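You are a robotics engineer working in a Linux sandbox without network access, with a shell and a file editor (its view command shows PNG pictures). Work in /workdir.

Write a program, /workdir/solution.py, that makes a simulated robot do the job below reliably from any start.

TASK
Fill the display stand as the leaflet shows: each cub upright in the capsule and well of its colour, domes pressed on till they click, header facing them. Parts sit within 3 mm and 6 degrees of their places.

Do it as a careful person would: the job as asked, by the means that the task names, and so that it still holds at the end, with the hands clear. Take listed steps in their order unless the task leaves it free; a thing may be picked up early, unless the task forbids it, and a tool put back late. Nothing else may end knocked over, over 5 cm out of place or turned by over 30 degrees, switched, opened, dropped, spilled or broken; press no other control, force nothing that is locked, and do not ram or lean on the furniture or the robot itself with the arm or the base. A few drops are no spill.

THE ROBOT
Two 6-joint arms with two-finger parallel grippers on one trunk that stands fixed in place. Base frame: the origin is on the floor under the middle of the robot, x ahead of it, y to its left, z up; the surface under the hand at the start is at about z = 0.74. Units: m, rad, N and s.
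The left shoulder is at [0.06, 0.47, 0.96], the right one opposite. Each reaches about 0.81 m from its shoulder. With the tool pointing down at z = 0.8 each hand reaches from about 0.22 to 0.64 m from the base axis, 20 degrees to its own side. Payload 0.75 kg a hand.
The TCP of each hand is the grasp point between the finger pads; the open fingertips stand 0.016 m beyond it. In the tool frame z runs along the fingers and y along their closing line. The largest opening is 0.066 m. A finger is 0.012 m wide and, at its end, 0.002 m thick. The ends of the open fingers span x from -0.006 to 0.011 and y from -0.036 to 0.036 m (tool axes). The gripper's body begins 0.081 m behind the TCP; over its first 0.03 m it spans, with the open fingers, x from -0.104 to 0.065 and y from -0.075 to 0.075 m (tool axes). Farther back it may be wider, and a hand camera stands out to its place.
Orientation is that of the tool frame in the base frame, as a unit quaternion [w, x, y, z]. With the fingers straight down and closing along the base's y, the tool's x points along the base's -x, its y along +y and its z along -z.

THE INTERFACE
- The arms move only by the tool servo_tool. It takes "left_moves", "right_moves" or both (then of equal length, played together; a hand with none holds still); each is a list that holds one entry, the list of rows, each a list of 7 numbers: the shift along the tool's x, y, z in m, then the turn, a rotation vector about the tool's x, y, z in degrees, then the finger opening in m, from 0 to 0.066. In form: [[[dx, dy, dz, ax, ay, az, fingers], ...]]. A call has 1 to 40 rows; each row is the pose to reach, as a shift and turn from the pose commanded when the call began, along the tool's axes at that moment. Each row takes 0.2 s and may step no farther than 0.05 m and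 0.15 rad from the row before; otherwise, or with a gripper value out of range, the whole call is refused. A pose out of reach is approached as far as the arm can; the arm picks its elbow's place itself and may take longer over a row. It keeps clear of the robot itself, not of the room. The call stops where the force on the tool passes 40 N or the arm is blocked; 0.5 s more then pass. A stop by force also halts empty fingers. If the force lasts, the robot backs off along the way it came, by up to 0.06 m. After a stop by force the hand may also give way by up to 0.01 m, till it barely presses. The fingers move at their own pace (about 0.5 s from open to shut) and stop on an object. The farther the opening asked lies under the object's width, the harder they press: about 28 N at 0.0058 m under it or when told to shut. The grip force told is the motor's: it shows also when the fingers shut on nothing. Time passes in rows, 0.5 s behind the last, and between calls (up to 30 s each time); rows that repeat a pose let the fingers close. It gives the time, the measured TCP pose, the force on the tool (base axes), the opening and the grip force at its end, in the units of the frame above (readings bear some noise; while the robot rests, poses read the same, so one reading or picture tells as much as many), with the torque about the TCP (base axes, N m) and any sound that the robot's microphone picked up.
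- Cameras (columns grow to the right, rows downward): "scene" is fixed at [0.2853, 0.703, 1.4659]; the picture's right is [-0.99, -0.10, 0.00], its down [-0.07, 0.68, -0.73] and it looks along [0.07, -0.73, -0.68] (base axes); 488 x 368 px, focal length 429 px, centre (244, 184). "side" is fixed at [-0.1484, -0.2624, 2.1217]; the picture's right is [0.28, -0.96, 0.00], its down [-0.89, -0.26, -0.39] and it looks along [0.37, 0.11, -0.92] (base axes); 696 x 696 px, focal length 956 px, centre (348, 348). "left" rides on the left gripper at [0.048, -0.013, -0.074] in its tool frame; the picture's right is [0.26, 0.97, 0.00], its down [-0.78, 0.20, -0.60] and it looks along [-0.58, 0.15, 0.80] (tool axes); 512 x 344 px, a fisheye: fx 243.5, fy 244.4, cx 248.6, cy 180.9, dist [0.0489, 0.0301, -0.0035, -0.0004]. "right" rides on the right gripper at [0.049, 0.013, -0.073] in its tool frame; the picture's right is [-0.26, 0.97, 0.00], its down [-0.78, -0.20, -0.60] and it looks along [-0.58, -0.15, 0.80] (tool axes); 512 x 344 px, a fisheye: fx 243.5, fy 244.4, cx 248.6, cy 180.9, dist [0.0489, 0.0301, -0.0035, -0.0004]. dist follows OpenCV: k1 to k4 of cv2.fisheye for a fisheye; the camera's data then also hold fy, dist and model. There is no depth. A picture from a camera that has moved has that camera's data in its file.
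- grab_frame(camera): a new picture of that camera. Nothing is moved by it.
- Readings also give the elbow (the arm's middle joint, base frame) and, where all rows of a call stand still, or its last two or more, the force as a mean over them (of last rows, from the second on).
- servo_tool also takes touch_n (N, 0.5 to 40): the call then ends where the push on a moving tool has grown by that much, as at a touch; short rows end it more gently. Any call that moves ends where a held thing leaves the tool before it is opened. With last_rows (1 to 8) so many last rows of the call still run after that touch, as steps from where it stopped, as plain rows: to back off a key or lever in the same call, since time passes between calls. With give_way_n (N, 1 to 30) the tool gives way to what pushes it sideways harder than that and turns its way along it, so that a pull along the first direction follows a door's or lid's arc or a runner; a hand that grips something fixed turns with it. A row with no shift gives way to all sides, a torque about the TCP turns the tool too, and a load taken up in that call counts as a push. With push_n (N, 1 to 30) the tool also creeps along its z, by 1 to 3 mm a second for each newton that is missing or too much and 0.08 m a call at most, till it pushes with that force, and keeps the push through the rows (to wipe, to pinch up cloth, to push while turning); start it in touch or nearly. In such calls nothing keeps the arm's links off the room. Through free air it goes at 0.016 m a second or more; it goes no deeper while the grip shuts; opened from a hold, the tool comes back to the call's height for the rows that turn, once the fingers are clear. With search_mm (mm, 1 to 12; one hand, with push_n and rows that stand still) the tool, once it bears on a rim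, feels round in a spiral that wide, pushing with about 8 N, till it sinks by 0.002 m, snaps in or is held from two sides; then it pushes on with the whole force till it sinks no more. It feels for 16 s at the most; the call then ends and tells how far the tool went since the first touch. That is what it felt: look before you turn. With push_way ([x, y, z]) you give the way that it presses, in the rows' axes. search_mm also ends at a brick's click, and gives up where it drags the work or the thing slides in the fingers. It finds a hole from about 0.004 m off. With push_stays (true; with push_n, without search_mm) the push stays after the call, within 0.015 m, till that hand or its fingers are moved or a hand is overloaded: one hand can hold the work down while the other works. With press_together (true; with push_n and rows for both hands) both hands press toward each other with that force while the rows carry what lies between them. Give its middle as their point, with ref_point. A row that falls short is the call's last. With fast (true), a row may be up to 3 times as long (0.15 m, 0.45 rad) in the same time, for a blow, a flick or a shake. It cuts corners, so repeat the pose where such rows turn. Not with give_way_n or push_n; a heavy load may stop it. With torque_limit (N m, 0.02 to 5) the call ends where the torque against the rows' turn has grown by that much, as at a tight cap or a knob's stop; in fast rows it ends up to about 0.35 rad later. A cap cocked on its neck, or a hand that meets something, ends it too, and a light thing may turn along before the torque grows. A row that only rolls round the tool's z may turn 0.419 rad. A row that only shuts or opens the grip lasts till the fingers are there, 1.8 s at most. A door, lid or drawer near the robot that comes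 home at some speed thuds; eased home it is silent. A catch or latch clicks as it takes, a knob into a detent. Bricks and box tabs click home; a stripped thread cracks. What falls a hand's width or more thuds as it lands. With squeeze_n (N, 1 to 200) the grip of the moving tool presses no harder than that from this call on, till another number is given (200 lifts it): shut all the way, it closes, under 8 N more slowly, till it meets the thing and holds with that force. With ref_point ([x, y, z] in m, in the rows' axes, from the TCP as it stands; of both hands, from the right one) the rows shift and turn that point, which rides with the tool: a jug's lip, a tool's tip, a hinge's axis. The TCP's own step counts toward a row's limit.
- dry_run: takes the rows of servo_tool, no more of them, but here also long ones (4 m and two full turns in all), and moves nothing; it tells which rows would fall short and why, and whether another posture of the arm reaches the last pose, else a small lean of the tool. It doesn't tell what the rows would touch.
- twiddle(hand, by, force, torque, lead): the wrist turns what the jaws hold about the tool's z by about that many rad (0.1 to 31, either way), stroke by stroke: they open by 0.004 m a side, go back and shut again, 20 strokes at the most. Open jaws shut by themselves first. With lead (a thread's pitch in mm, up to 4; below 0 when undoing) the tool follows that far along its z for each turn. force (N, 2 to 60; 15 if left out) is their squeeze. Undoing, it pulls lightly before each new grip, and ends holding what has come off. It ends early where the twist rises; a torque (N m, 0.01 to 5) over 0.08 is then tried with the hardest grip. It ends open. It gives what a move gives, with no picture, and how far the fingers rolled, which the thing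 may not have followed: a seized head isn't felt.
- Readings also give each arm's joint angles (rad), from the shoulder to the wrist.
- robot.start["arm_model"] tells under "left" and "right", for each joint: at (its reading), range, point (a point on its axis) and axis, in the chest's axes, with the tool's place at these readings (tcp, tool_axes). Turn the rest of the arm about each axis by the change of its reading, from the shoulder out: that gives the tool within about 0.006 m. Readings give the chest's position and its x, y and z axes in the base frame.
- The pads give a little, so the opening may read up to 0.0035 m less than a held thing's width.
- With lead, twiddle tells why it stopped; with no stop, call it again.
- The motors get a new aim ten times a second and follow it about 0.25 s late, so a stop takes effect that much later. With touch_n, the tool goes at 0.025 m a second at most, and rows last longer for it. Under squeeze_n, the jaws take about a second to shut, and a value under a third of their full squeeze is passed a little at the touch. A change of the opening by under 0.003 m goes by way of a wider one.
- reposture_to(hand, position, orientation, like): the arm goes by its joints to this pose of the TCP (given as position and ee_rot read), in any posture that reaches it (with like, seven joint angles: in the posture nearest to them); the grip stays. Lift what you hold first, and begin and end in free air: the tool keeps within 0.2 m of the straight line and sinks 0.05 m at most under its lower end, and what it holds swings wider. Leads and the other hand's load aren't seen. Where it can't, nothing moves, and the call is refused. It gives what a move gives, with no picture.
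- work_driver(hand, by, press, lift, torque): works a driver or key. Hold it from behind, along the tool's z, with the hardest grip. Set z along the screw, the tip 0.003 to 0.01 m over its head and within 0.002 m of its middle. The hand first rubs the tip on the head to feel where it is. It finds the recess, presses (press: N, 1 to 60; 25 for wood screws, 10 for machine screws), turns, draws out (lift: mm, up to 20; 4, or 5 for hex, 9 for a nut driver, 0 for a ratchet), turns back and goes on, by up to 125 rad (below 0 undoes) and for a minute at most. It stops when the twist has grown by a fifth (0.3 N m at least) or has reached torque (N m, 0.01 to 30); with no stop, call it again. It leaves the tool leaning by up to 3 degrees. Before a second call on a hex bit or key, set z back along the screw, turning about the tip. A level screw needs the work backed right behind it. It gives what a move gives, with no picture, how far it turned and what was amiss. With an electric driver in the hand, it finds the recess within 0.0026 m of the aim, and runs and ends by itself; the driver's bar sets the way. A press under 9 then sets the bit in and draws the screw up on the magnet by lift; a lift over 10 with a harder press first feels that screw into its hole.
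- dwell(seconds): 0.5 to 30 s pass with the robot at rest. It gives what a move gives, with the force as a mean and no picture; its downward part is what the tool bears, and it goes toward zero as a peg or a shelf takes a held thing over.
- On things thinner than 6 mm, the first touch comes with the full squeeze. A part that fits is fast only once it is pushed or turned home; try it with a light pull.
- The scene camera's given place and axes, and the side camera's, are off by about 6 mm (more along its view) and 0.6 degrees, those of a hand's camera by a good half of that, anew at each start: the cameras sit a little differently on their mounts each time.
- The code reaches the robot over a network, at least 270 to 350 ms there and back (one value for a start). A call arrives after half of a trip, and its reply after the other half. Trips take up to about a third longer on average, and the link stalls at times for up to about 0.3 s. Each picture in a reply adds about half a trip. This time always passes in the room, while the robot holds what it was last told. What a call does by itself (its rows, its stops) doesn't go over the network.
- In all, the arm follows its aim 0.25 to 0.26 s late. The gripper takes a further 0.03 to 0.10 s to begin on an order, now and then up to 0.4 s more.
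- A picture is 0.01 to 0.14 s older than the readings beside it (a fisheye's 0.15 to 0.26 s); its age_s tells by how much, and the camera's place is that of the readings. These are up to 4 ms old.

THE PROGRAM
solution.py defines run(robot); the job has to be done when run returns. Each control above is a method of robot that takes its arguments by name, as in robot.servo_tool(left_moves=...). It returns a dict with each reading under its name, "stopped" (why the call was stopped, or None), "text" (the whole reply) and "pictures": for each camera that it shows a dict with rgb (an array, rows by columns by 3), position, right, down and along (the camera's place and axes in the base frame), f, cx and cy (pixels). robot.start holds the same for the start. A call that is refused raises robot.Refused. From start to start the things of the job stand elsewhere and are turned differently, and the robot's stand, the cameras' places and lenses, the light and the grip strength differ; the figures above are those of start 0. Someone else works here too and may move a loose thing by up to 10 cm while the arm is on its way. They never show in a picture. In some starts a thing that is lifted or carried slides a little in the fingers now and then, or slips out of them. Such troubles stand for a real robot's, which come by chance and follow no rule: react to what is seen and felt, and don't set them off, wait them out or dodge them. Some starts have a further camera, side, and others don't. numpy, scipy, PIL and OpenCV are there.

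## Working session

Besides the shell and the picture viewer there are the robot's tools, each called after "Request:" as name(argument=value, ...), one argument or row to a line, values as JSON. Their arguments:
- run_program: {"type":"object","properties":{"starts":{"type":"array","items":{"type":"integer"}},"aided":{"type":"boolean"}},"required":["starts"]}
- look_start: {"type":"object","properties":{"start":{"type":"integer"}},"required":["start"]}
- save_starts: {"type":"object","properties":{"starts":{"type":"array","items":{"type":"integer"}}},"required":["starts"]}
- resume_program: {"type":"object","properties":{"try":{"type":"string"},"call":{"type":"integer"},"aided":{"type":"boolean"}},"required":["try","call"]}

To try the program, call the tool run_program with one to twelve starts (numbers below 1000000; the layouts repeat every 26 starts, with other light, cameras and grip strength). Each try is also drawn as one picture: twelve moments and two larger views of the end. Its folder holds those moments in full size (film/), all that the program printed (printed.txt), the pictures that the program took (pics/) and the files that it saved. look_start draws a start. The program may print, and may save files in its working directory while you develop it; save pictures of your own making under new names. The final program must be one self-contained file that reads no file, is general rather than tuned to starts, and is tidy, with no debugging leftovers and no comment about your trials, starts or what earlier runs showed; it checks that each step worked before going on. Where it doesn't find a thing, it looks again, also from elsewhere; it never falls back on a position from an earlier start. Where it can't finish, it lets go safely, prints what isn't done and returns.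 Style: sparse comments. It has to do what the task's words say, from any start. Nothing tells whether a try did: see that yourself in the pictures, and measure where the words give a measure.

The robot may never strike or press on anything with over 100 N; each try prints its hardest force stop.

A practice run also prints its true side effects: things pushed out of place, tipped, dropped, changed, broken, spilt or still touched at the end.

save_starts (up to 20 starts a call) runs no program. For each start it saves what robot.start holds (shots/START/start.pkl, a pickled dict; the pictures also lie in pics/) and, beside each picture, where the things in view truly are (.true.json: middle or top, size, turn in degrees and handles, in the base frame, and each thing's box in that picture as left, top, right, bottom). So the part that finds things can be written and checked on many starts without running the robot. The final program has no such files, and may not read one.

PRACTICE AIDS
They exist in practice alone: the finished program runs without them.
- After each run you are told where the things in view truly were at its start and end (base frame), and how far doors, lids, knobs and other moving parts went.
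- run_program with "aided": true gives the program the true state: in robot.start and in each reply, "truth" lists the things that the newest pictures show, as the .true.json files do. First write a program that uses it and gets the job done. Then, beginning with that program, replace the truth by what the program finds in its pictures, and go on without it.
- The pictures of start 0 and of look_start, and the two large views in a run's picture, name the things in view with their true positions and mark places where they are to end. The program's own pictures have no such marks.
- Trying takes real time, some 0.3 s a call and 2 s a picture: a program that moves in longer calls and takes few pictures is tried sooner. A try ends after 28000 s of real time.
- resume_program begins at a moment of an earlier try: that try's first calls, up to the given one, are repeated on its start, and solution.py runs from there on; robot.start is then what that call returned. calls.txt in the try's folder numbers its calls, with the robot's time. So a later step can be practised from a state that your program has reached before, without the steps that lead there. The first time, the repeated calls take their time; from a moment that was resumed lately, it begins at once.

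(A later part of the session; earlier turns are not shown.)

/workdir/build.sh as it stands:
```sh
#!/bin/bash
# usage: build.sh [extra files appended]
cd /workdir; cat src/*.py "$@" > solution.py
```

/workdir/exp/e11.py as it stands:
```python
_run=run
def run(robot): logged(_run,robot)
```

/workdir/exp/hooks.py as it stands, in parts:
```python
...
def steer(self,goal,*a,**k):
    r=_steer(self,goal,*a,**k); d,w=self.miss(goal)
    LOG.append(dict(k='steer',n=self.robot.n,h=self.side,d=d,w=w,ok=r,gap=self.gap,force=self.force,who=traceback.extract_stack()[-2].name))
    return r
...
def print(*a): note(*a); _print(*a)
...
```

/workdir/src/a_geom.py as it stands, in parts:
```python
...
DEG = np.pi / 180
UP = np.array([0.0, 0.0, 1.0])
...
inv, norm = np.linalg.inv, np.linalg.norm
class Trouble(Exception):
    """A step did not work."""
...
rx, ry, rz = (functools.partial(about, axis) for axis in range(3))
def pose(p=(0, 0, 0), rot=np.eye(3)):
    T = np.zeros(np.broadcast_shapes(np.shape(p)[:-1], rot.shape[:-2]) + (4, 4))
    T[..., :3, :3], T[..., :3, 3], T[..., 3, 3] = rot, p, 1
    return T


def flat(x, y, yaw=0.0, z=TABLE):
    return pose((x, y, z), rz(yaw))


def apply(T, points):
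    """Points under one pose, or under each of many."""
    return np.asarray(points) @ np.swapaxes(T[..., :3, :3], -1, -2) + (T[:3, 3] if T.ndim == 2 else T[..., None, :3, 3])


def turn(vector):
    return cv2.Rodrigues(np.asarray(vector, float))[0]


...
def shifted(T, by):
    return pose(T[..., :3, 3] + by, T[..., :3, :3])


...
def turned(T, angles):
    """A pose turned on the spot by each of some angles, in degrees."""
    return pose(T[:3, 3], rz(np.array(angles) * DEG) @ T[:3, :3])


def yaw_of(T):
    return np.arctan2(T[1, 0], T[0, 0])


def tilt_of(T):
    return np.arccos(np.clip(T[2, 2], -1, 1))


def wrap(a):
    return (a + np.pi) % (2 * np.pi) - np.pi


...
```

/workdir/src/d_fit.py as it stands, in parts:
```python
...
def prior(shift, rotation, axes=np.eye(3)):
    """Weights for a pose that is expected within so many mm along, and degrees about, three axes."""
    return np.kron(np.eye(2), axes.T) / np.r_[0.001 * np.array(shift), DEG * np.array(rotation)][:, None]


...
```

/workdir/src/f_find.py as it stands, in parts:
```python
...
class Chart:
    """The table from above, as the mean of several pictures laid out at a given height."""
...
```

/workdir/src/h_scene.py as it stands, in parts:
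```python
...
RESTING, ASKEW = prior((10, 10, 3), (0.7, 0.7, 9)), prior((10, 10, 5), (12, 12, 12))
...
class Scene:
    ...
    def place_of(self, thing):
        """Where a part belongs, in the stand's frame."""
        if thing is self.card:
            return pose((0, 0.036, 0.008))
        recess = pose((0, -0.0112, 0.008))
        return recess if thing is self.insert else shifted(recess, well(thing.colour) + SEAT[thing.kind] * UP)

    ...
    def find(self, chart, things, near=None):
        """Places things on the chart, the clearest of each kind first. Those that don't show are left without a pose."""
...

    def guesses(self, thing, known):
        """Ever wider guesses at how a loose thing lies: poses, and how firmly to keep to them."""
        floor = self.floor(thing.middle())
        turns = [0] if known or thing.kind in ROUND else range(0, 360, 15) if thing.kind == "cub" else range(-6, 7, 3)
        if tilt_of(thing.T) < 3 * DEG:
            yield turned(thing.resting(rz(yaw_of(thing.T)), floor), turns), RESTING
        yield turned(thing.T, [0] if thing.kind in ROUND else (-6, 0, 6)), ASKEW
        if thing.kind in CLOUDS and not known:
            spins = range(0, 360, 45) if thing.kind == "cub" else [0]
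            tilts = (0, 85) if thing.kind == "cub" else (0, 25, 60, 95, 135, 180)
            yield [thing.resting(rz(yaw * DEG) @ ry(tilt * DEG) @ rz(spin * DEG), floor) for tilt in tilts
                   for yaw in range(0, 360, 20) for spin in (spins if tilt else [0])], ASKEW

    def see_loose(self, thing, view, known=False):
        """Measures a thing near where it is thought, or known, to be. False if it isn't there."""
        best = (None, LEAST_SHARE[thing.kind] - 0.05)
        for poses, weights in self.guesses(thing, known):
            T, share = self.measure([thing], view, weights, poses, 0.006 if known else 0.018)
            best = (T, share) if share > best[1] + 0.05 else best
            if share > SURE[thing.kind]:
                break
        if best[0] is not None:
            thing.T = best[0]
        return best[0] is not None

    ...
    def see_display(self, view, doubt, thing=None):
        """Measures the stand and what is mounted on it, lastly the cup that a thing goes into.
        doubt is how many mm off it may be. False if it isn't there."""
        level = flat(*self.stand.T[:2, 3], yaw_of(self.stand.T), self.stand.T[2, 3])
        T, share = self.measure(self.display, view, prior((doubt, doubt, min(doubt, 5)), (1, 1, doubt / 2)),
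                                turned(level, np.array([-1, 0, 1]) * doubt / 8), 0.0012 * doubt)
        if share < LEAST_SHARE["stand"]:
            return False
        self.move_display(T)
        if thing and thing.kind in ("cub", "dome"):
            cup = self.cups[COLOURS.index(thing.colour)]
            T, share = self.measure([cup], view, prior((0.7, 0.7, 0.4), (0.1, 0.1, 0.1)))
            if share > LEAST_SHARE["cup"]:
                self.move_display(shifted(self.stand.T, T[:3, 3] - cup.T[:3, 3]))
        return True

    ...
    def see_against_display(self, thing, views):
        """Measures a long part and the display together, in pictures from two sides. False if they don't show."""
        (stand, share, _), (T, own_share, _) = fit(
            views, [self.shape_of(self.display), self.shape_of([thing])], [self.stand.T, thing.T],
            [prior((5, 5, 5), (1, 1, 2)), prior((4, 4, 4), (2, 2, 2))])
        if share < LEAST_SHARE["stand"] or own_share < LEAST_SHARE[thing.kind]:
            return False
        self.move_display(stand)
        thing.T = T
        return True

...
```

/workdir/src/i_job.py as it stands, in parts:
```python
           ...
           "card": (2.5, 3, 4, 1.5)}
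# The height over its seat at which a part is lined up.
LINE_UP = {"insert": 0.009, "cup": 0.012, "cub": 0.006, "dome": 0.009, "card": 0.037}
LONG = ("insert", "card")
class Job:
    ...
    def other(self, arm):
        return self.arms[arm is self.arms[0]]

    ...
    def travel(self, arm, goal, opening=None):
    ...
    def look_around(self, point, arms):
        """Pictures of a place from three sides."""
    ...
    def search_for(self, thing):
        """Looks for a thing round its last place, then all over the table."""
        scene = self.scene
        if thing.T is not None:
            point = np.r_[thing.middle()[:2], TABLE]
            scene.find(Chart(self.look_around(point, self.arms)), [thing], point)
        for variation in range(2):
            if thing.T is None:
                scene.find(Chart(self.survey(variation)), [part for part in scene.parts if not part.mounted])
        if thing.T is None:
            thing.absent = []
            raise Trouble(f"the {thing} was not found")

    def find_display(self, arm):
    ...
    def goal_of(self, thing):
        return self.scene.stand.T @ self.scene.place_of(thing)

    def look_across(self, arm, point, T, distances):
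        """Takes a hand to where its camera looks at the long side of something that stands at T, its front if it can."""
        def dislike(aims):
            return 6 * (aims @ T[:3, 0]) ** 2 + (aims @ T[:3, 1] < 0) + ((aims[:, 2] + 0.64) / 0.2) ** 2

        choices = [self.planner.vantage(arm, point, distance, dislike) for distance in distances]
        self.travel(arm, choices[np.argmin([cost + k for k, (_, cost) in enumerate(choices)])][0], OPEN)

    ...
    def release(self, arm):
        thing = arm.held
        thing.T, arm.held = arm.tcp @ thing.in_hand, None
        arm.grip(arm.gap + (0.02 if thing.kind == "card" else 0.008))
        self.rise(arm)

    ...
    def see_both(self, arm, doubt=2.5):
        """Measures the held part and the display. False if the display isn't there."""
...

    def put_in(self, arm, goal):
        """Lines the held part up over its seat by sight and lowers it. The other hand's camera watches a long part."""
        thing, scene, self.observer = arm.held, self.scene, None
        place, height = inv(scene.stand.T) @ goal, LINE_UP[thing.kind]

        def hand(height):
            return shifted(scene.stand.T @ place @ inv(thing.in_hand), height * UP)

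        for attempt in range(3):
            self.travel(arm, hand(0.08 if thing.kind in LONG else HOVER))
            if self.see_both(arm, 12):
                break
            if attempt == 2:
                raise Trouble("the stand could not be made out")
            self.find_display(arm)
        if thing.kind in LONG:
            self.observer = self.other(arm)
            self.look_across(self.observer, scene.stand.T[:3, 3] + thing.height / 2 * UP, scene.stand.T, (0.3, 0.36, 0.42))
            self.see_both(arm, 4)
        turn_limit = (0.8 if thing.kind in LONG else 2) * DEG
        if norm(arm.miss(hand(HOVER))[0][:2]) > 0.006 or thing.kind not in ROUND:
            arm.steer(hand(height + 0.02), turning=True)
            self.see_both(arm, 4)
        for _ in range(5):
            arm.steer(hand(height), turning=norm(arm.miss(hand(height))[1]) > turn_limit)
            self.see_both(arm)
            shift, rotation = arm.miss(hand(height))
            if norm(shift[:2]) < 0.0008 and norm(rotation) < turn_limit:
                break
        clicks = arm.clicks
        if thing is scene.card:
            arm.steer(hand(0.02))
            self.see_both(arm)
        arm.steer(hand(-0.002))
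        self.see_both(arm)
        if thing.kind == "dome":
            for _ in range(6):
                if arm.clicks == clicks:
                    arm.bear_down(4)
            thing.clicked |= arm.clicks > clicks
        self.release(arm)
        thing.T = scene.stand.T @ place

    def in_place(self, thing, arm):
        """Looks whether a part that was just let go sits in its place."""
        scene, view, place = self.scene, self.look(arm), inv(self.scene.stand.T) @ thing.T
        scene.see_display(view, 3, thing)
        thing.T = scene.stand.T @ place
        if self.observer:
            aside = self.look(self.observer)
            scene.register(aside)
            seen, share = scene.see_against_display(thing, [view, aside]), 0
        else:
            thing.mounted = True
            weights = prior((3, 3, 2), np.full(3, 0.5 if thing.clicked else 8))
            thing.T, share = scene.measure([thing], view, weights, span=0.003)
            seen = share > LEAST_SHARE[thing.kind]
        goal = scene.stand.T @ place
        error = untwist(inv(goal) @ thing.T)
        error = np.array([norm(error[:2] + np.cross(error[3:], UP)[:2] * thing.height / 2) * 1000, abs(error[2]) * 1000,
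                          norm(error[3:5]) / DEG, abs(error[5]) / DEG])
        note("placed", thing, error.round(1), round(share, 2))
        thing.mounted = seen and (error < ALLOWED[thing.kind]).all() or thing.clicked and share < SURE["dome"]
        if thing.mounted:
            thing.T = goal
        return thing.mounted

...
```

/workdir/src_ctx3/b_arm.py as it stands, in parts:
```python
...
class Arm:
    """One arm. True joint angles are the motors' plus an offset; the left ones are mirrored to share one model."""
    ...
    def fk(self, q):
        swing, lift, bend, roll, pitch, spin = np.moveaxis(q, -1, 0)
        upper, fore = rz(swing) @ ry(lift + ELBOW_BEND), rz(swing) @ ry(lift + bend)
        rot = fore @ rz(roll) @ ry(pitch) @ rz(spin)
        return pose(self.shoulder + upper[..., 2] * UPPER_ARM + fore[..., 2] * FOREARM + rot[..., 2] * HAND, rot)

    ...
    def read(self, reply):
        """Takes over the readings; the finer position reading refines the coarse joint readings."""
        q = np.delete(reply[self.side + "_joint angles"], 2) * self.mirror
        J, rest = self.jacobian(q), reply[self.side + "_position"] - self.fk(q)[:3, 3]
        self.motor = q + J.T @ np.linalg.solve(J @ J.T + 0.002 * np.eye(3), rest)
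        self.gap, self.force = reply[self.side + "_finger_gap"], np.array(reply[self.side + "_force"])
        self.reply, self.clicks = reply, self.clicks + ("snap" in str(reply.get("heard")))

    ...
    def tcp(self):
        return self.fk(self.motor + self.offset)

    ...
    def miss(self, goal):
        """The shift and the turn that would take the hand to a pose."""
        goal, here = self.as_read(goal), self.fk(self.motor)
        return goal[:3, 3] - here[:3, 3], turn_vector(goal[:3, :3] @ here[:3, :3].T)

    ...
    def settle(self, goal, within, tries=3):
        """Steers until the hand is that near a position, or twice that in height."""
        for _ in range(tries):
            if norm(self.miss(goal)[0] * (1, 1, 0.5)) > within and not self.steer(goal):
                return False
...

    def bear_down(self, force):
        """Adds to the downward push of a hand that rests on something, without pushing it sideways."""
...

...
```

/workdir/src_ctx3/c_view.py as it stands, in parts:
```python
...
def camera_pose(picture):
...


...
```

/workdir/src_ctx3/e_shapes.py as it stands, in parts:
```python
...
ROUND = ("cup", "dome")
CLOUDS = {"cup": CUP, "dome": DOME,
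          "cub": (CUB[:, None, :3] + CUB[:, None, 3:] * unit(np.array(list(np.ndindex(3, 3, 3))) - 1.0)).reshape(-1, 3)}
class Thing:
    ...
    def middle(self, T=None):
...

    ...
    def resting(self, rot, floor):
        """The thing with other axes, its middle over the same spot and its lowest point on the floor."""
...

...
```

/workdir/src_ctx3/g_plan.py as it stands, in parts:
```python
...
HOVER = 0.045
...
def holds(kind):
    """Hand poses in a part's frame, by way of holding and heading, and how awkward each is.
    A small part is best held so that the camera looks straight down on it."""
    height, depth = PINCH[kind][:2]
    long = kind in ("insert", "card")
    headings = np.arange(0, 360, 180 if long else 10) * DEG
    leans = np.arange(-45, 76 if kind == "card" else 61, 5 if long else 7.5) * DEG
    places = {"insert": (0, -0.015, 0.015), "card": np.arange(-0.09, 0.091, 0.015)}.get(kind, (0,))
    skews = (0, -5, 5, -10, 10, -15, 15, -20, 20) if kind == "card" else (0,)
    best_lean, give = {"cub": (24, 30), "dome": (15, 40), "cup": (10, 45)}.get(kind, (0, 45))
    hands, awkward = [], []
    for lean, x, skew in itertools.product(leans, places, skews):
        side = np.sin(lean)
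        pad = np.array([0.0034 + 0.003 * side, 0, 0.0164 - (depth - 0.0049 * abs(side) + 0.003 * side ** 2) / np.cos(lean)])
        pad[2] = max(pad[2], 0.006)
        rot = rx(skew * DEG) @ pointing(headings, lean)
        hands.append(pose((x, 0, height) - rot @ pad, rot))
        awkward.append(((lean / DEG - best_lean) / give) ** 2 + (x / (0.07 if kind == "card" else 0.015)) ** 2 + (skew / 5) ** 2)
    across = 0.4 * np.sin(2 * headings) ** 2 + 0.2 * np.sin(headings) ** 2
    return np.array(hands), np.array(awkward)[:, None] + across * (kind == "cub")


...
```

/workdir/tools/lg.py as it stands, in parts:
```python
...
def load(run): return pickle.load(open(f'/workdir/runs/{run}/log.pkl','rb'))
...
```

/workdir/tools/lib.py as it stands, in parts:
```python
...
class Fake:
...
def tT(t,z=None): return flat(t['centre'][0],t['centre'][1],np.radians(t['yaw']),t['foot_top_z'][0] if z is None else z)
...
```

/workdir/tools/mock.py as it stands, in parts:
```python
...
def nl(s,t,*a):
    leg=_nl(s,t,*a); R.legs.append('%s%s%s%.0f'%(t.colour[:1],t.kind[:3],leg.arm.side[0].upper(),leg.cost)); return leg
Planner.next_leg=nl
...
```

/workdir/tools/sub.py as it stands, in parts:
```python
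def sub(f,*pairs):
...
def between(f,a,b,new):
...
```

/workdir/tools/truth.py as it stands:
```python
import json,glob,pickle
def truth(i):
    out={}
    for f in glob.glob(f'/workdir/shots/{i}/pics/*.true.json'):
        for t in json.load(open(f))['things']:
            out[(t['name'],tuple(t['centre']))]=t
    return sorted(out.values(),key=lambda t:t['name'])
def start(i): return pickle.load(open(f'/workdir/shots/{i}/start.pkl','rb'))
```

View /workdir/v/a.png

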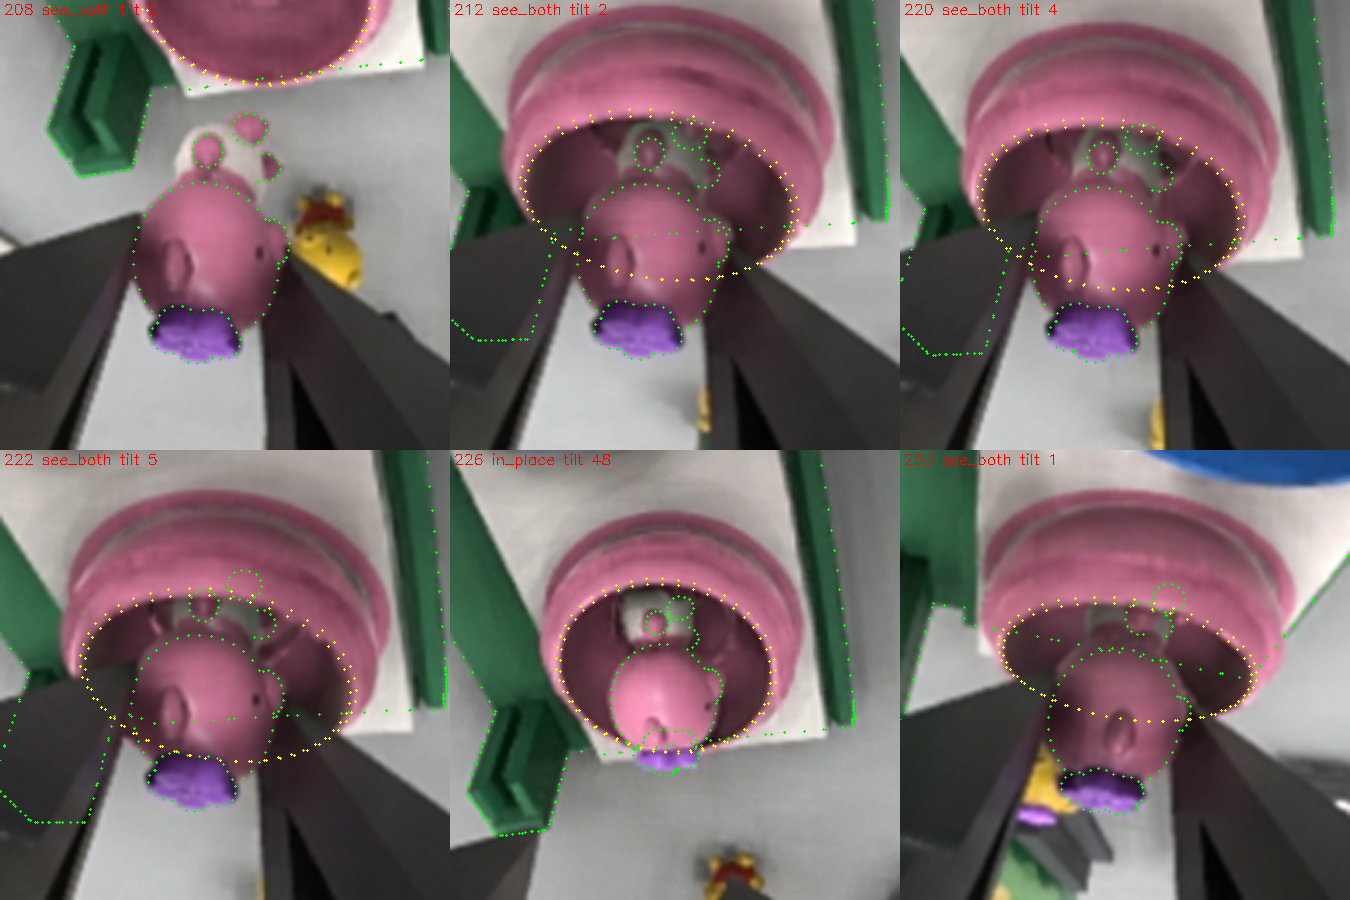

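```bash
cd /workdir && export OMP_NUM_THREADS=1; cat > tools/steers.py <<'E'
# steers.py RUN from to: what each steer missed by, and the true offset of the held part from its place at each picture
exec(open('/workdir/tools/lib.py').read())
run=[r.split('/')[-1] for r in glob.glob('/workdir/runs/'+sys.argv[1]+'*')][0]; L=load(run); lo,hi=int(sys.argv[2]),int(sys.argv[3]); S=Scene(); A={h:Arm(Fake(L[0]['start']),h) for h in('left','right')}
f=lambda v:' '.join('%.1f'%x for x in v)
for e in L:
    if not lo<=e.get('n',-1)<=hi: continue
    if e['k']=='send': q=e['q']
    if e['k']=='steer': print(e['n'],e['h'][0],e['who'],'miss',f(e['d']*1000),'| rot',f(e['w']/DEG),'| q',' '.join('%.0f'%x for x in q/DEG))
    if e['k']=='pic' and e['held'] is not None and e['truth']:
        th=S.things[e['held']]; st=[t for t in e['truth'] if t['name']=='display stand']; ts=[t for t in e['truth'] if t['name'].endswith(th.kind) and (th.kind=='dome' or t['name'].startswith(th.colour))]
        if st and ts:
            G=tT(st[0])@S.place_of(th); t=min(ts,key=lambda t:norm(t['centre']-th.middle(G))); print('     ',e['n'],'true',f((t['centre']-th.middle(G))*1000),'tilt',t['tilt'],'yaw %.0f'%(wrap(t['yaw']*DEG-yaw_of(G))/DEG))
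E
python3 tools/steers.py 024_start1 50 78; python3 tools/steers.py 024_start4 160 240 | grep true | cut -c6-60 | paste - -
```

```text
      51 true -3.0 -0.3 74.0 tilt 1 yaw 1
      53 true -3.0 0.7 74.0 tilt 0 yaw 1
55 r put_in miss -0.1 -3.2 -3.3 | rot 0.1 0.2 0.1 | q 52 53 60 20 42 142
      56 true -1.0 2.7 32.0 tilt 1 yaw 0
58 r put_in miss 1.4 1.1 3.4 | rot -0.1 0.1 -0.7 | q 52 55 61 22 39 140
      59 true -2.0 -1.3 5.0 tilt 1 yaw 0
61 r put_in miss 0.6 0.7 1.3 | rot 0.1 -0.0 -0.1 | q 52 55 61 22 39 140
      62 true -0.0 -0.3 9.0 tilt 1 yaw -1
64 r put_in miss -3.6 0.2 -1.3 | rot -0.6 0.1 0.3 | q 52 55 61 20 39 142
      65 true 3.0 0.7 10.0 tilt 0 yaw -1
67 r put_in miss 4.3 0.3 2.1 | rot 0.4 -0.6 -0.1 | q 52 55 61 22 40 141
      68 true -5.0 -1.3 7.0 tilt 2 yaw 0
70 r put_in miss -1.2 -2.3 -5.4 | rot -0.2 0.0 -0.4 | q 52 55 59 22 41 141
      71 true 1.0 2.7 15.0 tilt 2 yaw 0
73 r put_in miss -2.7 -3.8 -6.7 | rot -0.8 1.3 0.0 | q 52 56 60 23 38 139
      74 true 3.0 4.7 4.0 tilt 1 yaw -1
77 r rise miss -0.1 0.9 6.0 | rot 1.7 -0.8 -0.6 | q 52 56 57 21 42 141
78 r rise miss -0.4 0.5 1.1 | rot 0.3 -0.2 0.1 | q 52 52 59 21 43 142
 163 true 98.5 252.4 18.5 tilt 1 yaw 80	 165 true 3.5 4.4 48.5 tilt 1 yaw 1
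 167 true -0.5 1.4 24.5 tilt 1 yaw -1	 169 true -0.5 1.4 5.5 tilt 1 yaw 0
 171 true -0.5 0.4 5.5 tilt 2 yaw -3	 173 true -0.5 2.4 6.5 tilt 2 yaw -3
 175 true 0.5 1.4 -0.5 tilt 1 yaw -3	 192 true -222.5 61.1 27.5 tilt 1 yaw -132
 194 true -3.5 1.1 44.5 tilt 3 yaw -2	 196 true 1.5 2.1 26.5 tilt 0 yaw -2
 198 true -0.5 3.1 4.5 tilt 0 yaw -1	 200 true -1.5 2.1 4.5 tilt 0 yaw -1
 202 true -1.5 2.1 -1.5 tilt 1 yaw -1	 220 true -124.5 413.7 25.5 tilt 0 yaw -40
 222 true -1.5 6.7 44.5 tilt 1 yaw -2	 224 true 0.5 -0.3 29.5 tilt 1 yaw -1
 226 true -4.5 -0.3 6.5 tilt 1 yaw -3	 228 true -3.5 3.7 5.5 tilt 1 yaw -3
 230 true -7.5 3.7 5.5 tilt 2 yaw -3	 232 true -2.5 2.7 9.5 tilt 3 yaw -2
 234 true -3.5 2.7 8.5 tilt 3 yaw -2	 236 true -2.5 2.7 -0.5 tilt 4 yaw -1
```

```bash
cd /workdir && export OMP_NUM_THREADS=1; cat > v/creep.py <<'E'
exec(open('/workdir/tools/lib.py').read())
for run in sys.argv[1:]:
    L=load(run); A={h:Arm(Fake(L[0]['start']),h) for h in('left','right')}; D=[]
    for e in L:
        if e['k']=='pic':
            a=A[e['h']]; H=camera_pose(e['pic'])@inv(a.given_mount); d=(H[:3,3]-a.fk(e['q'])[:3,3])*1000; D.append(norm(d))
            if norm(d)>1.5 and e['n']<330 and e['tag']!='survey': print(run[-6:],e['n'],e['h'][0],e['tag'],d.round(1),(e['q']/DEG).round(0))
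    print(np.percentile(D,[50,75,90,99]))
E
python3 v/creep.py 024_start1 024_start4 | head -40; python3 - <<'E'
exec(open('/workdir/tools/lib.py').read())
L=load('024_start1')
for e in L:
    if e['k']=='send' and 55<=e['n']<=76: print(e['n'],((e['c']-e['q'])/DEG).round(2),((e['q']-e['q0'])/DEG).round(2))
    if e['k']=='call' and 55<=e['n']<=76: print('   ',e['o']['time'],e['o']['right_force'],[l for l in e['o']['text'].split('\n') if not l.startswith(('time','left_','right_','chest'))])
E
```

```text
start1 53 r see_both [1.7 0.8 0.3] [ 52.  48.  60.  18.  46. 144.]
start1 60 l see_both [ 0.5 -1.6  1. ] [-61.   7. 115.  25.  42. -63.]
start1 62 r see_both [1.5 0.7 0.2] [ 52.  55.  61.  22.  39. 140.]
start1 63 l see_both [ 0.5 -2.1  1.1] [-61.   7. 115.  25.  42. -63.]
start1 66 l see_both [ 0.7 -2.4  1.1] [-61.   7. 115.  25.  42. -63.]
start1 69 l see_both [ 0.7 -2.6  1.2] [-61.   7. 115.  25.  42. -63.]
start1 72 l see_both [ 0.6 -2.7  1. ] [-61.   7. 115.  25.  42. -63.]
start1 75 l see_both [ 0.6 -3.   0.9] [-61.   7. 115.  25.  42. -63.]
start1 80 l in_place [ 0.5 -3.3  0.9] [-61.   7. 115.  25.  42. -63.]
start1 94 l see_both [ 1.  -1.3  3.2] [ -46.   42.   68.   -4.   70. -127.]
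start1 109 r in_place [-0.9  1.3 -0.6] [ 83.  38.  64. -32.  77.  89.]
[0.519 0.84  1.17  2.978]
start4 57 l see_both [-0.4  0.9 -1.2] [-36.  56.  51.  13.  73. -95.]
start4 72 r in_place [ 0.4  1.6 -0.4] [ 64.  42.  57. -22.  57.  39.]
[0.447 0.563 0.799 3.817]
    160.0 [-4.1, -2.9, 3.4] ["right joints allow a turn about the tool's z of: [0.524, -5.411]"]
55 [-0.34  0.19  0.31  0.18 -0.08 -0.21] [-0.13  4.49 -0.24  1.95 -4.03 -1.32]
    164.0 [0.6, 2.4, 3.6] ["right joints allow a turn about the tool's z of: [0.524, -5.411]"]
58 [-0.37 -0.19  1.34  0.47 -0.77 -0.39] [-0.25  2.11  1.31  1.67 -3.01 -2.52]
    167.5 [-3.7, -3.7, -2.2] ["right joints allow a turn about the tool's z of: [0.524, -5.411]"]
61 [-0.39 -1.05  0.44  0.58 -0.74  0.11] [-0.2  -0.   -0.65  0.29  0.87  0.52]
    171.0 [7.1, 7.0, -5.0] ["right joints allow a turn about the tool's z of: [0.524, -5.411]"]
64 [ 0.52 -1.35  0.33 -0.21 -0.3   0.67] [ 0.29 -0.07 -0.14 -2.29 -0.84  1.6 ]
    174.6 [5.4, 9.1, -2.6] ["right joints allow a turn about the tool's z of: [0.524, -5.411]"]
67 [-0.27 -0.85  0.12 -0.27 -0.15  0.13] [-0.07 -0.05  0.55  2.41  1.08 -1.38]
    178.1 [-9.6, -11.4, 2.2] ["right joints allow a turn about the tool's z of: [0.524, -5.411]"]
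70 [-0.35  0.23 -0.42 -0.39 -0.03  0.34] [-0.26  0.25 -1.91 -0.19  1.04  0.  ]
    181.9 [1.8, 4.0, 5.0] ["right joints allow a turn about the tool's z of: [0.524, -5.411]"]
73 [-0.4   0.33  1.39  0.05 -0.47 -0.65] [-0.09  1.    0.76  1.38 -2.9  -1.43]
    185.4 [-6.8, -8.7, 1.2] ["right joints allow a turn about the tool's z of: [0.524, -5.411]"]
76 [-0.44  0.31  1.42  0.04 -0.84 -0.76] [ 0.05  0.02 -0.04  0.01  0.37  0.11]
```

```bash
cd /workdir && python3 - <<'E'
import sys; sys.path.insert(0,'tools')
from sub import *
sub('src/g_plan.py',('{"cub": (24, 30), "dome": (15, 40), "cup": (10, 45)}','{"cub": (-24, 30), "dome": (-10, 40), "cup": (-5, 45)}'))
between('src/h_scene.py','    def guesses(self','    def see_loose','''    def guesses(self, thing, known):
        """Ever wider guesses at how a loose thing lies: poses, and how firmly to keep to them."""
        seat = self.stand.T @ self.place_of(thing)
        at_seat = thing.kind in CLOUDS and norm((thing.middle() - seat[:3, 3])[:2]) < 0.025
        floor = seat[2, 3] if at_seat else self.floor(thing.middle())
        turns = [0] if known or thing.kind in ROUND else range(0, 360, 15) if thing.kind == "cub" else range(-6, 7, 3)
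        if tilt_of(thing.T) < 3 * DEG:
            yield turned(thing.resting(rz(yaw_of(thing.T)), floor), turns), RESTING
        yield turned(thing.T, [0] if thing.kind in ROUND else (-6, 0, 6)), ASKEW
        if thing.kind in CLOUDS and not known and at_seat:
            yield [seat @ pose(0.002 * UP, turn(tilt * DEG * way) @ rz(spin * DEG)) for tilt in (16, 32, 48)
                   for way in around(12) for spin in ((-30, 0, 30) if thing.kind == "cub" else [0])], ASKEW
        elif thing.kind in CLOUDS and not known:
            spins = range(0, 360, 45) if thing.kind == "cub" else [0]
            tilts = (0, 85) if thing.kind == "cub" else (0, 25, 60, 95, 135, 180)
            yield [thing.resting(rz(yaw * DEG) @ ry(tilt * DEG) @ rz(spin * DEG), floor) for tilt in tilts
                   for yaw in range(0, 360, 20) for spin in (spins if tilt else [0])], ASKEW

''')
sub('src/h_scene.py',('''        level = flat(*self.stand.T[:2, 3], yaw_of(self.stand.T), self.stand.T[2, 3])
''',''),('turned(level, np','turned(levelled(self.stand.T), np'),
('''[self.stand.T, thing.T],
            [prior((5, 5, 5), (1, 1, 2))''','''[levelled(self.stand.T), thing.T],
            [prior((5, 5, 5), (0.4, 0.4, 2))'''))
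sub('src/a_geom.py',('def tilt_of','''def levelled(T):
    return pose(T[:3, 3], rz(yaw_of(T)))


def tilt_of'''))
sub('src/i_job.py',('''            scene.find(Chart(self.look_around(point, self.arms)), [thing], point)
''','''            views = self.look_around(point, self.arms)
            scene.find(Chart(views), [thing], point)
            if thing.T is None and thing.kind in CLOUDS:
                thing.T = self.goal_of(thing)
                if not any(scene.see_loose(thing, view) for view in views):
                    thing.T = None
'''),
('''# The height over its seat at which a part is lined up.
LINE_UP = {"insert": 0.009, "cup": 0.012, "cub": 0.006, "dome": 0.009, "card": 0.037}''',
'''# The height over its seat at which a part is lined up, and within how many degrees of tilt and of turn.
LINE_UP = {"insert": (0.011, 1.5, 0.6), "cup": (0.012, 3, 360), "cub": (0.007, 2.5, 1.5), "dome": (0.009, 2.5, 360),
           "card": (0.038, 1.2, 0.6)}
# How many mm a lowered part may be beside and above its seat when it is let go.
LET_GO = {"insert": (2, 3), "cup": (3, 4), "cub": (1.7, 4), "dome": (3.5, 7), "card": (2.2, 4)}'''))
between('src/i_job.py','    def put_in(self','    def in_place','''    def put_in(self, arm, goal):
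        """Lines the held part up over its seat by sight and lowers it. The other hand's camera watches a long part."""
        thing, scene, self.observer = arm.held, self.scene, None
        place, (height, most_tilt, most_turn), clicks = inv(scene.stand.T) @ goal, LINE_UP[thing.kind], arm.clicks

        def hand(height):
            return shifted(scene.stand.T @ place @ inv(thing.in_hand), height * UP)

        def line_up(height, within, rounds):
            for left in range(rounds, 0, -1):
                rotation = arm.miss(hand(height))[1] / DEG
                if max(norm(rotation[:2]) / most_tilt, abs(rotation[2]) / most_turn) > (1 if left > 3 else 2):
                    arm.steer(hand(height + 0.003), turning=True)
                arm.settle(hand(height), 0.0005, 2)
                self.see_both(arm)
                if norm(arm.miss(hand(height))[0][:2]) < within:
                    return

        def lower(height):
            arm.steer(hand(height))
            self.see_both(arm)
            off = 1000 * (thing.T[:3, 3] - apply(scene.stand.T, place[:3, 3] + max(height, 0) * UP))
            return norm(off[:2]) < LET_GO[thing.kind][0] and off[2] < LET_GO[thing.kind][1]

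        for attempt in range(3):
            self.travel(arm, hand(0.08 if thing.kind in LONG else HOVER))
            if self.see_both(arm, 12):
                break
            if attempt == 2:
                raise Trouble("the stand could not be made out")
            self.find_display(arm)
        if thing.kind in LONG:
            self.observer = self.other(arm)
            self.look_across(self.observer, scene.stand.T[:3, 3] + thing.height / 2 * UP, scene.stand.T, (0.3, 0.36, 0.42))
            self.see_both(arm, 4)
        arm.steer(hand(height + 0.02), turning=True)
        self.see_both(arm, 4)
        for _ in range(4):
            line_up(height + 0.006, 0.002, 5)
            line_up(height, 0.0008, 5)
            if all(map(lower, (0.02, -0.001) if thing is scene.card else [-0.0015])) or arm.clicks > clicks:
                break
            arm.steer(shifted(arm.tcp, (hand(height)[2, 3] - arm.tcp[2, 3]) * UP))
        else:
            raise Trouble(f"the {thing} would not go into its seat")
        if thing.kind == "dome":
            for _ in range(6):
                if arm.clicks == clicks:
                    arm.bear_down(4)
            thing.clicked |= arm.clicks > clicks
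        self.release(arm)
        thing.T = scene.stand.T @ place

''')
sub('tools/mock.py',("R.legs.append('%s%s%s%.0f'%(t.colour[:1],t.kind[:3],leg.arm.side[0].upper(),leg.cost))","R.legs.append('%s%s%s%.0f'%(t.colour[:1],t.kind[:3],leg.arm.side[0].upper(),leg.cost)); R.__dict__.setdefault('notes',[]).extend(['%.0f'%np.degrees(np.arctan2(-leg.hold[2,0],-leg.hold[2,2]))]*(t.kind=='cub'))"))
E
cat > tools/mk.sh <<'E'
#!/bin/bash
# mk.sh layouts: mock on two cores
export OMP_NUM_THREADS=1; cd /workdir; a=(); b=(); k=0
for i in "$@"; do if ((k++%2)); then b+=($i); else a+=($i); fi; done
python3 tools/mock.py "${a[@]}" > v/o1.txt 2>&1 & python3 tools/mock.py "${b[@]}" > v/o2.txt 2>&1; wait; cat v/o1.txt v/o2.txt | grep -v '^done$' | uniq -c | cut -c6-260
E
chmod +x tools/mk.sh; tools/mk.sh 1 3 5 6 7 9 10 20
```

```text
 1 1 n 327 slack 0.06  legs 11 73s -30 -30 -22
 1 5 n 347 slack -0.05 insL5 carL6 legs 12 72s -22 -30 -30
 1 7 n 345 slack -0.04 carL6 legs 11 61s -22 -45 -30
 1 10 n 356 slack 0.00 pcupR4 legs 12 72s -22 -30 -30
 1 3 n 367 slack 0.09 insL5 legs 13 73s -22 -22 -30 -30
 1 6 n 373 slack 0.11 pcupR4 pdomR4 legs 13 65s -22 -22 -22
 1 9 n 371 slack -0.08 pcubR14 ycubL4 carL33 legs 13 65s 53 -30 -38 -22 -22
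 1 20 n 378 slack 0.08 pcubL4 ycubL4 carL17 legs 13 85s -30 -22 -30 -22 -22
```

```bash
cd /workdir && sed -i 's/arm.settle(hand(height), 0.0005, 2)/arm.settle(hand(height), within * 0.8, 2)/' src/i_job.py && ./build.sh exp/hooks.py exp/e11.py
```

```text
(no output)
```

Request:
run_program(
  starts=[1,5,9,20],
  aided=true,
)

```text
start 1: the program ran to its end; ended at 1081 s after 533 calls; force stops 2, the hardest at 40 N; side effects: none; picture: runs/025_start1/film.png
truly, at the start (base frame, m): display stand middle [0.427, 0.07, 0.759], turned -102.0 degrees; well insert middle [0.26, 0.033, 0.747], turned -80.0 degrees; header card middle [0.487, 0.373, 0.801], turned -86.0 degrees; pink capsule cup middle [0.409, -0.151, 0.755], turned -90.0 degrees; pink cub middle [0.221, 0.264, 0.758], turned 34.0 degrees; blue capsule cup middle [0.485, -0.151, 0.755], turned -90.0 degrees; blue cub middle [0.243, 0.324, 0.758], turned -130.0 degrees; yellow capsule cup middle [0.38, -0.338, 0.751], turned -67.0 degrees; yellow cub middle [0.464, 0.24, 0.758], turned -5.0 degrees; capsule dome middle [0.363, -0.232, 0.759], turned 149.0 degrees; capsule dome middle [0.222, -0.134, 0.755], turned 105.0 degrees; capsule dome middle [0.453, -0.222, 0.759], turned -90.0 degrees; cub tray middle [0.37, 0.35, 0.748], turned -90.0 degrees; capsule tray middle [0.409, -0.189, 0.748], turned -90.0 degrees; card holder middle [0.485, 0.372, 0.752], turned -86.0 degrees; leaflet middle [0.694, 0.042, 0.873], turned -83.0 degrees
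truly, at the end (base frame, m): display stand middle [0.427, 0.068, 0.759], turned -103.0 degrees; well insert middle [0.415, 0.071, 0.755], turned -103.0 degrees; header card middle [0.462, 0.059, 0.803], turned -103.0 degrees; pink capsule cup middle [0.431, 0.137, 0.765], turned -19.0 degrees; pink cub middle [0.43, 0.138, 0.776], turned -100.0 degrees; blue capsule cup middle [0.415, 0.071, 0.765], turned -30.0 degrees; blue cub middle [0.414, 0.07, 0.776], turned -106.0 degrees; yellow capsule cup middle [0.4, 0.004, 0.765], turned 133.0 degrees; yellow cub middle [0.4, 0.005, 0.776], turned -109.0 degrees; capsule dome middle [0.415, 0.071, 0.787], turned -59.0 degrees; capsule dome middle [0.431, 0.137, 0.787], turned -169.0 degrees; capsule dome middle [0.4, 0.004, 0.787], turned -110.0 degrees; cub tray middle [0.37, 0.35, 0.748], turned -90.0 degrees; card holder middle [0.485, 0.372, 0.752], turned -86.0 degrees; road wheel middle [0.355, 0.749, 0.751], turned -90.0 degrees; drive gear middle [0.422, 0.745, 0.757], turned 30.0 degrees
the card would not go into its seat
done
calls 533 cpu 186 t 1081.2

start 5: the program ran to its end; ended at 1512 s after 732 calls; force stops 0; side effects: none; picture: runs/025_start5/film.png
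truly, at the start (base frame, m): display stand middle [0.489, 0.004, 0.759], turned 50.0 degrees; well insert middle [0.333, 0.003, 0.747], turned -94.0 degrees; header card middle [0.561, 0.296, 0.801], turned -61.0 degrees; pink capsule cup middle [0.525, -0.163, 0.751], turned -1.0 degrees; pink cub middle [0.264, -0.012, 0.758], turned 92.0 degrees; blue capsule cup middle [0.621, -0.426, 0.751], turned -168.0 degrees; blue cub middle [0.439, 0.299, 0.762], turned -173.0 degrees; yellow capsule cup middle [0.365, -0.367, 0.755], turned -47.0 degrees; yellow cub middle [0.379, 0.258, 0.762], turned -105.0 degrees; capsule dome middle [0.277, -0.204, 0.755], turned -105.0 degrees; capsule dome middle [0.377, -0.162, 0.755], turned 142.0 degrees; capsule dome middle [0.363, -0.267, 0.759], turned -106.0 degrees; cub tray middle [0.408, 0.251, 0.748], turned -86.0 degrees; card holder middle [0.559, 0.296, 0.752], turned -61.0 degrees; capsule tray middle [0.44, -0.3, 0.748], turned -90.0 degrees; leaflet middle [0.773, -0.058, 0.873], turned -101.0 degrees
truly, at the end (base frame, m): display stand middle [0.487, 0.006, 0.759], turned 51.0 degrees; well insert middle [0.496, -0.001, 0.755], turned 51.0 degrees; header card middle [0.46, 0.029, 0.803], turned 51.0 degrees; pink capsule cup middle [0.453, -0.054, 0.765], turned -54.0 degrees; pink cub middle [0.453, -0.054, 0.776], turned 54.0 degrees; blue capsule cup middle [0.496, -0.002, 0.765], turned -98.0 degrees; blue cub middle [0.496, -0.002, 0.776], turned 54.0 degrees; yellow capsule cup middle [0.539, 0.051, 0.765], turned -113.0 degrees; yellow cub middle [0.539, 0.05, 0.776], turned 47.0 degrees; capsule dome middle [0.496, -0.002, 0.787], turned 126.0 degrees; capsule dome middle [0.453, -0.054,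 0.787], turned -116.0 degrees; capsule dome middle [0.539, 0.051, 0.787], turned 163.0 degrees; road wheel middle [0.405, 0.649, 0.751], turned -90.0 degrees; collar middle [0.404, 0.708, 0.75], turned -90.0 degrees; drive gear middle [0.472, 0.645, 0.757], turned 30.0 degrees; capsule tray middle [0.44, -0.3, 0.748], turned -90.0 degrees
the insert does not sit right
the yellow cub does not sit right
the yellow cub does not sit right
done
calls 732 cpu 242 t 1511.9

start 9: the program ran to its end; ended at 1204 s after 553 calls; force stops 2, the hardest at 40 N; side effects: none; picture: runs/025_start9/film.png
truly, at the start (base frame, m): display stand middle [0.515, -0.025, 0.759], turned -88.0 degrees; well insert middle [0.356, 0.018, 0.747], turned -91.0 degrees; header card middle [0.643, 0.186, 0.801], turned -120.0 degrees; pink capsule cup middle [0.354, -0.178, 0.751], turned -18.0 degrees; pink cub middle [0.63, 0.001, 0.758], turned -162.0 degrees; blue capsule cup middle [0.49, -0.3, 0.755], turned 12.0 degrees; blue cub middle [0.416, 0.363, 0.758], turned -161.0 degrees; yellow capsule cup middle [0.352, -0.485, 0.751], turned -12.0 degrees; yellow cub middle [0.482, 0.356, 0.758], turned 149.0 degrees; capsule dome middle [0.299, -0.294, 0.755], turned 62.0 degrees; capsule dome middle [0.492, -0.486, 0.755], turned 149.0 degrees; capsule dome middle [0.693, -0.35, 0.755], turned 77.0 degrees; capsule tray middle [0.49, -0.35, 0.748], turned -90.0 degrees; cub tray middle [0.47, 0.2, 0.748], turned -90.0 degrees; card holder middle [0.642, 0.187, 0.752], turned -120.0 degrees
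truly, at the end (base frame, m): display stand middle [0.515, -0.025, 0.759], turned -88.0 degrees; well insert middle [0.503, -0.026, 0.755], turned -88.0 degrees; header card middle [0.348, 0.093, 0.749], turned -153.0 degrees; pink capsule cup middle [0.501, 0.042, 0.765], turned 62.0 degrees; pink cub middle [0.5, 0.042, 0.776], turned -91.0 degrees; blue capsule cup middle [0.503, -0.026, 0.765], turned -20.0 degrees; blue cub middle [0.502, -0.026, 0.776], turned -93.0 degrees; yellow capsule cup middle [0.505, -0.094, 0.765], turned -145.0 degrees; yellow cub middle [0.503, -0.094, 0.776], turned -94.0 degrees; capsule dome middle [0.503, -0.026, 0.787], turned -49.0 degrees; capsule dome middle [0.501, 0.042, 0.787], turned 129.0 degrees; capsule dome middle [0.505, -0.094, 0.787], turned 142.0 degrees; road wheel middle [0.455, 0.599, 0.751], turned -90.0 degrees; collar middle [0.454, 0.658, 0.75], turned -90.0 degrees; drive gear middle [0.522, 0.595, 0.757], turned 30.0 degrees; capsule tray middle [0.49, -0.35, 0.748], turned -90.0 degrees
the yellow cub does not sit right
the card could not be made out in the hand
the card could not be made out in the hand
the card could not be made out in the hand
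the card could not be made out in the hand
the card could not be made out in the hand
the card could not be made out in the hand
the card could not be made out in the hand
the card could not be made out in the hand
the card could not be put in place
not done: card
calls 553 cpu 193 t 1204.2

start 20: the program ran to its end; ended at 1333 s after 646 calls; force stops 0; side effects: none; picture: runs/025_start20/film.png
truly, at the start (base frame, m): display stand middle [0.47, -0.019, 0.759], turned -85.0 degrees; well insert middle [0.312, 0.037, 0.747], turned 95.0 degrees; header card middle [0.646, 0.246, 0.801], turned -112.0 degrees; pink capsule cup middle [0.44, -0.262, 0.755], turned -90.0 degrees; pink cub middle [0.582, 0.037, 0.758], turned 63.0 degrees; blue capsule cup middle [0.375, -0.436, 0.751], turned -56.0 degrees; blue cub middle [0.532, 0.157, 0.758], turned 3.0 degrees; yellow capsule cup middle [0.44, -0.174, 0.751], turned -175.0 degrees; yellow cub middle [0.304, 0.299, 0.758], turned -56.0 degrees; capsule dome middle [0.364, -0.338, 0.759], turned -90.0 degrees; capsule dome middle [0.307, -0.148, 0.755], turned 139.0 degrees; capsule dome middle [0.486, -0.36, 0.759], turned -96.0 degrees; capsule tray middle [0.44, -0.3, 0.748], turned -90.0 degrees; cub tray middle [0.42, 0.25, 0.748], turned -90.0 degrees; leaflet middle [0.76, -0.128, 0.873], turned -83.0 degrees; card holder middle [0.645, 0.246, 0.752], turned -112.0 degrees
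truly, at the end (base frame, m): display stand middle [0.47, -0.019, 0.759], turned -85.0 degrees; well insert middle [0.458, -0.019, 0.755], turned -85.0 degrees; header card middle [0.631, 0.377, 0.741], turned -131.0 degrees; pink capsule cup middle [0.452, 0.049, 0.765], turned -135.0 degrees; pink cub middle [0.452, 0.049, 0.776], turned -82.0 degrees; blue capsule cup middle [0.458, -0.019, 0.765], turned 113.0 degrees; blue cub middle [0.456, -0.019, 0.776], turned -88.0 degrees; yellow capsule cup middle [0.464, -0.087, 0.765], turned -157.0 degrees; yellow cub middle [0.462, -0.087, 0.776], turned -89.0 degrees; capsule dome middle [0.458, -0.019, 0.787], turned 108.0 degrees; capsule dome middle [0.452, 0.049, 0.787], turned -87.0 degrees; capsule dome middle [0.464, -0.087, 0.787], turned 87.0 degrees; road wheel middle [0.405, 0.649, 0.751], turned -90.0 degrees; drive gear middle [0.472, 0.645, 0.757], turned 30.0 degrees; capsule tray middle [0.44, -0.3, 0.748], turned -90.0 degrees; gear tray middle [0.44, 0.705, 0.748], turned -90.0 degrees
the card would not go into its seat
the card could not be made out in the hand
the card could not be made out in the hand
the card could not be made out in the hand
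the card could not be made out in the hand
the card could not be made out in the hand
the card could not be made out in the hand
the card could not be made out in the hand
the card could not be put in place
not done: card
calls 646 cpu 235 t 1332.6
```

```bash
cd /workdir && export OMP_NUM_THREADS=1; python3 tools/sum.py 025 v | grep -v "cup \|dome " | uniq -f1 | cut -c1-150
```

```text
== 025_start1
   72 insert 0.6 0.6 1.4 0.1 q 0 | true 0.7 0.0 t0 y0
   196 pink cub 0.4 0.1 1. 1.5 q 0.89 | true 0.2 -0.5 t0 y2
   247 blue cub 0.9 1.5 1. 0.2 q 0.87 | true 1.7 -0.5 t0 y0
   272 yellow cub 0.8 1.2 1. 0.5 q 0.76 | true 1.2 -0.5 t0 y0
   284 STOP ['steer', 'steer'] stopped in row 3 (right hand): the force on the tool passed its limit at 40 N (the readings are from after the
   304 STOP ['pick', 'grip'] stopped in row 1 (left hand): the force on the tool passed its limit at 40 N (the readings are from after the 
   494 the card would not go into its seat
   531 card 0.8 1. 0.6 0.1 q 0 | true 0.9 0.0 t0 y0
   533 done
== 025_start20
   81 insert 0.3 0.6 0.8 0.1 q 0 | true 1.3 0.0 t0 y0
   236 pink cub 1. 1. 1.8 1.1 q 0.91 | true 0.9 -0.5 t0 y2
   274 blue cub 1. 1.6 0.8 0.9 q 0.89 | true 0.8 -0.5 t0 y0
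   322 yellow cub 0.2 1.7 1.2 0.3 q 0.79 | true 1.8 -0.5 t0 y0
   565 the card would not go into its seat
   575 the card could not be made out in the hand
   635 the card could not be put in place
   646 not done: card
== 025_start5
   93 insert 0. 0. 0. 0. q 0 | true 0.9 1.0 t1 y0
   93 the insert does not sit right
   144 insert 0.2 0.5 0.7 0.1 q 0 | true 0.6 0.0 t0 y0
   279 pink cub 1.1 1. 0.9 3.5 q 0.94 | true 1.2 -0.5 t0 y4
   320 blue cub 1.1 0.1 0.3 3.4 q 0.82 | true 1.7 -0.5 t0 y4
   374 yellow cub 0.3 1.3 0.4 13.1 q 0.78 | true 1.4 -0.5 t0 y13
   374 the yellow cub does not sit right
   402 yellow cub 5.3 0.9 7.4 10.7 q 0.3 | true 4.1 -0.5 t36 y19
   402 the yellow cub does not sit right
   482 yellow cub 0.5 0.7 1.4 0. q 0.79 | true 1.9 -0.5 t0 y0
   730 card 0.7 0.1 0.3 0.1 q 0 | true 1.0 0.0 t0 y0
   732 done
== 025_start9
   90 insert 0.4 0.5 1. 0.1 q 0 | true 1.0 0.0 t0 y0
   242 pink cub 0.9 0.1 0.1 0. q 0.94 | true 0.7 -0.5 t0 y0
   269 blue cub 0.3 0.6 1.3 3.9 q 0.83 | true 0.9 -0.5 t0 y-4
   302 yellow cub 1.2 0.3 1.8 7.5 q 0.75 | true 0.4 -0.5 t0 y-9
   302 the yellow cub does not sit right
   332 yellow cub 0.8 1.2 0.7 1.1 q 0.79 | true 1.3 -0.5 t0 y0
   368 STOP ['steer', 'steer'] stopped in row 3 (right hand): the force on the tool passed its limit at 40 N (the readings are from after the
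   481 the card could not be made out in the hand
   542 the card could not be put in place
   548 STOP ['steer', 'steer'] stopped in row 5 (right hand): the force on the tool passed its limit at 40 N (the readings are from after the
   553 not done: card
```

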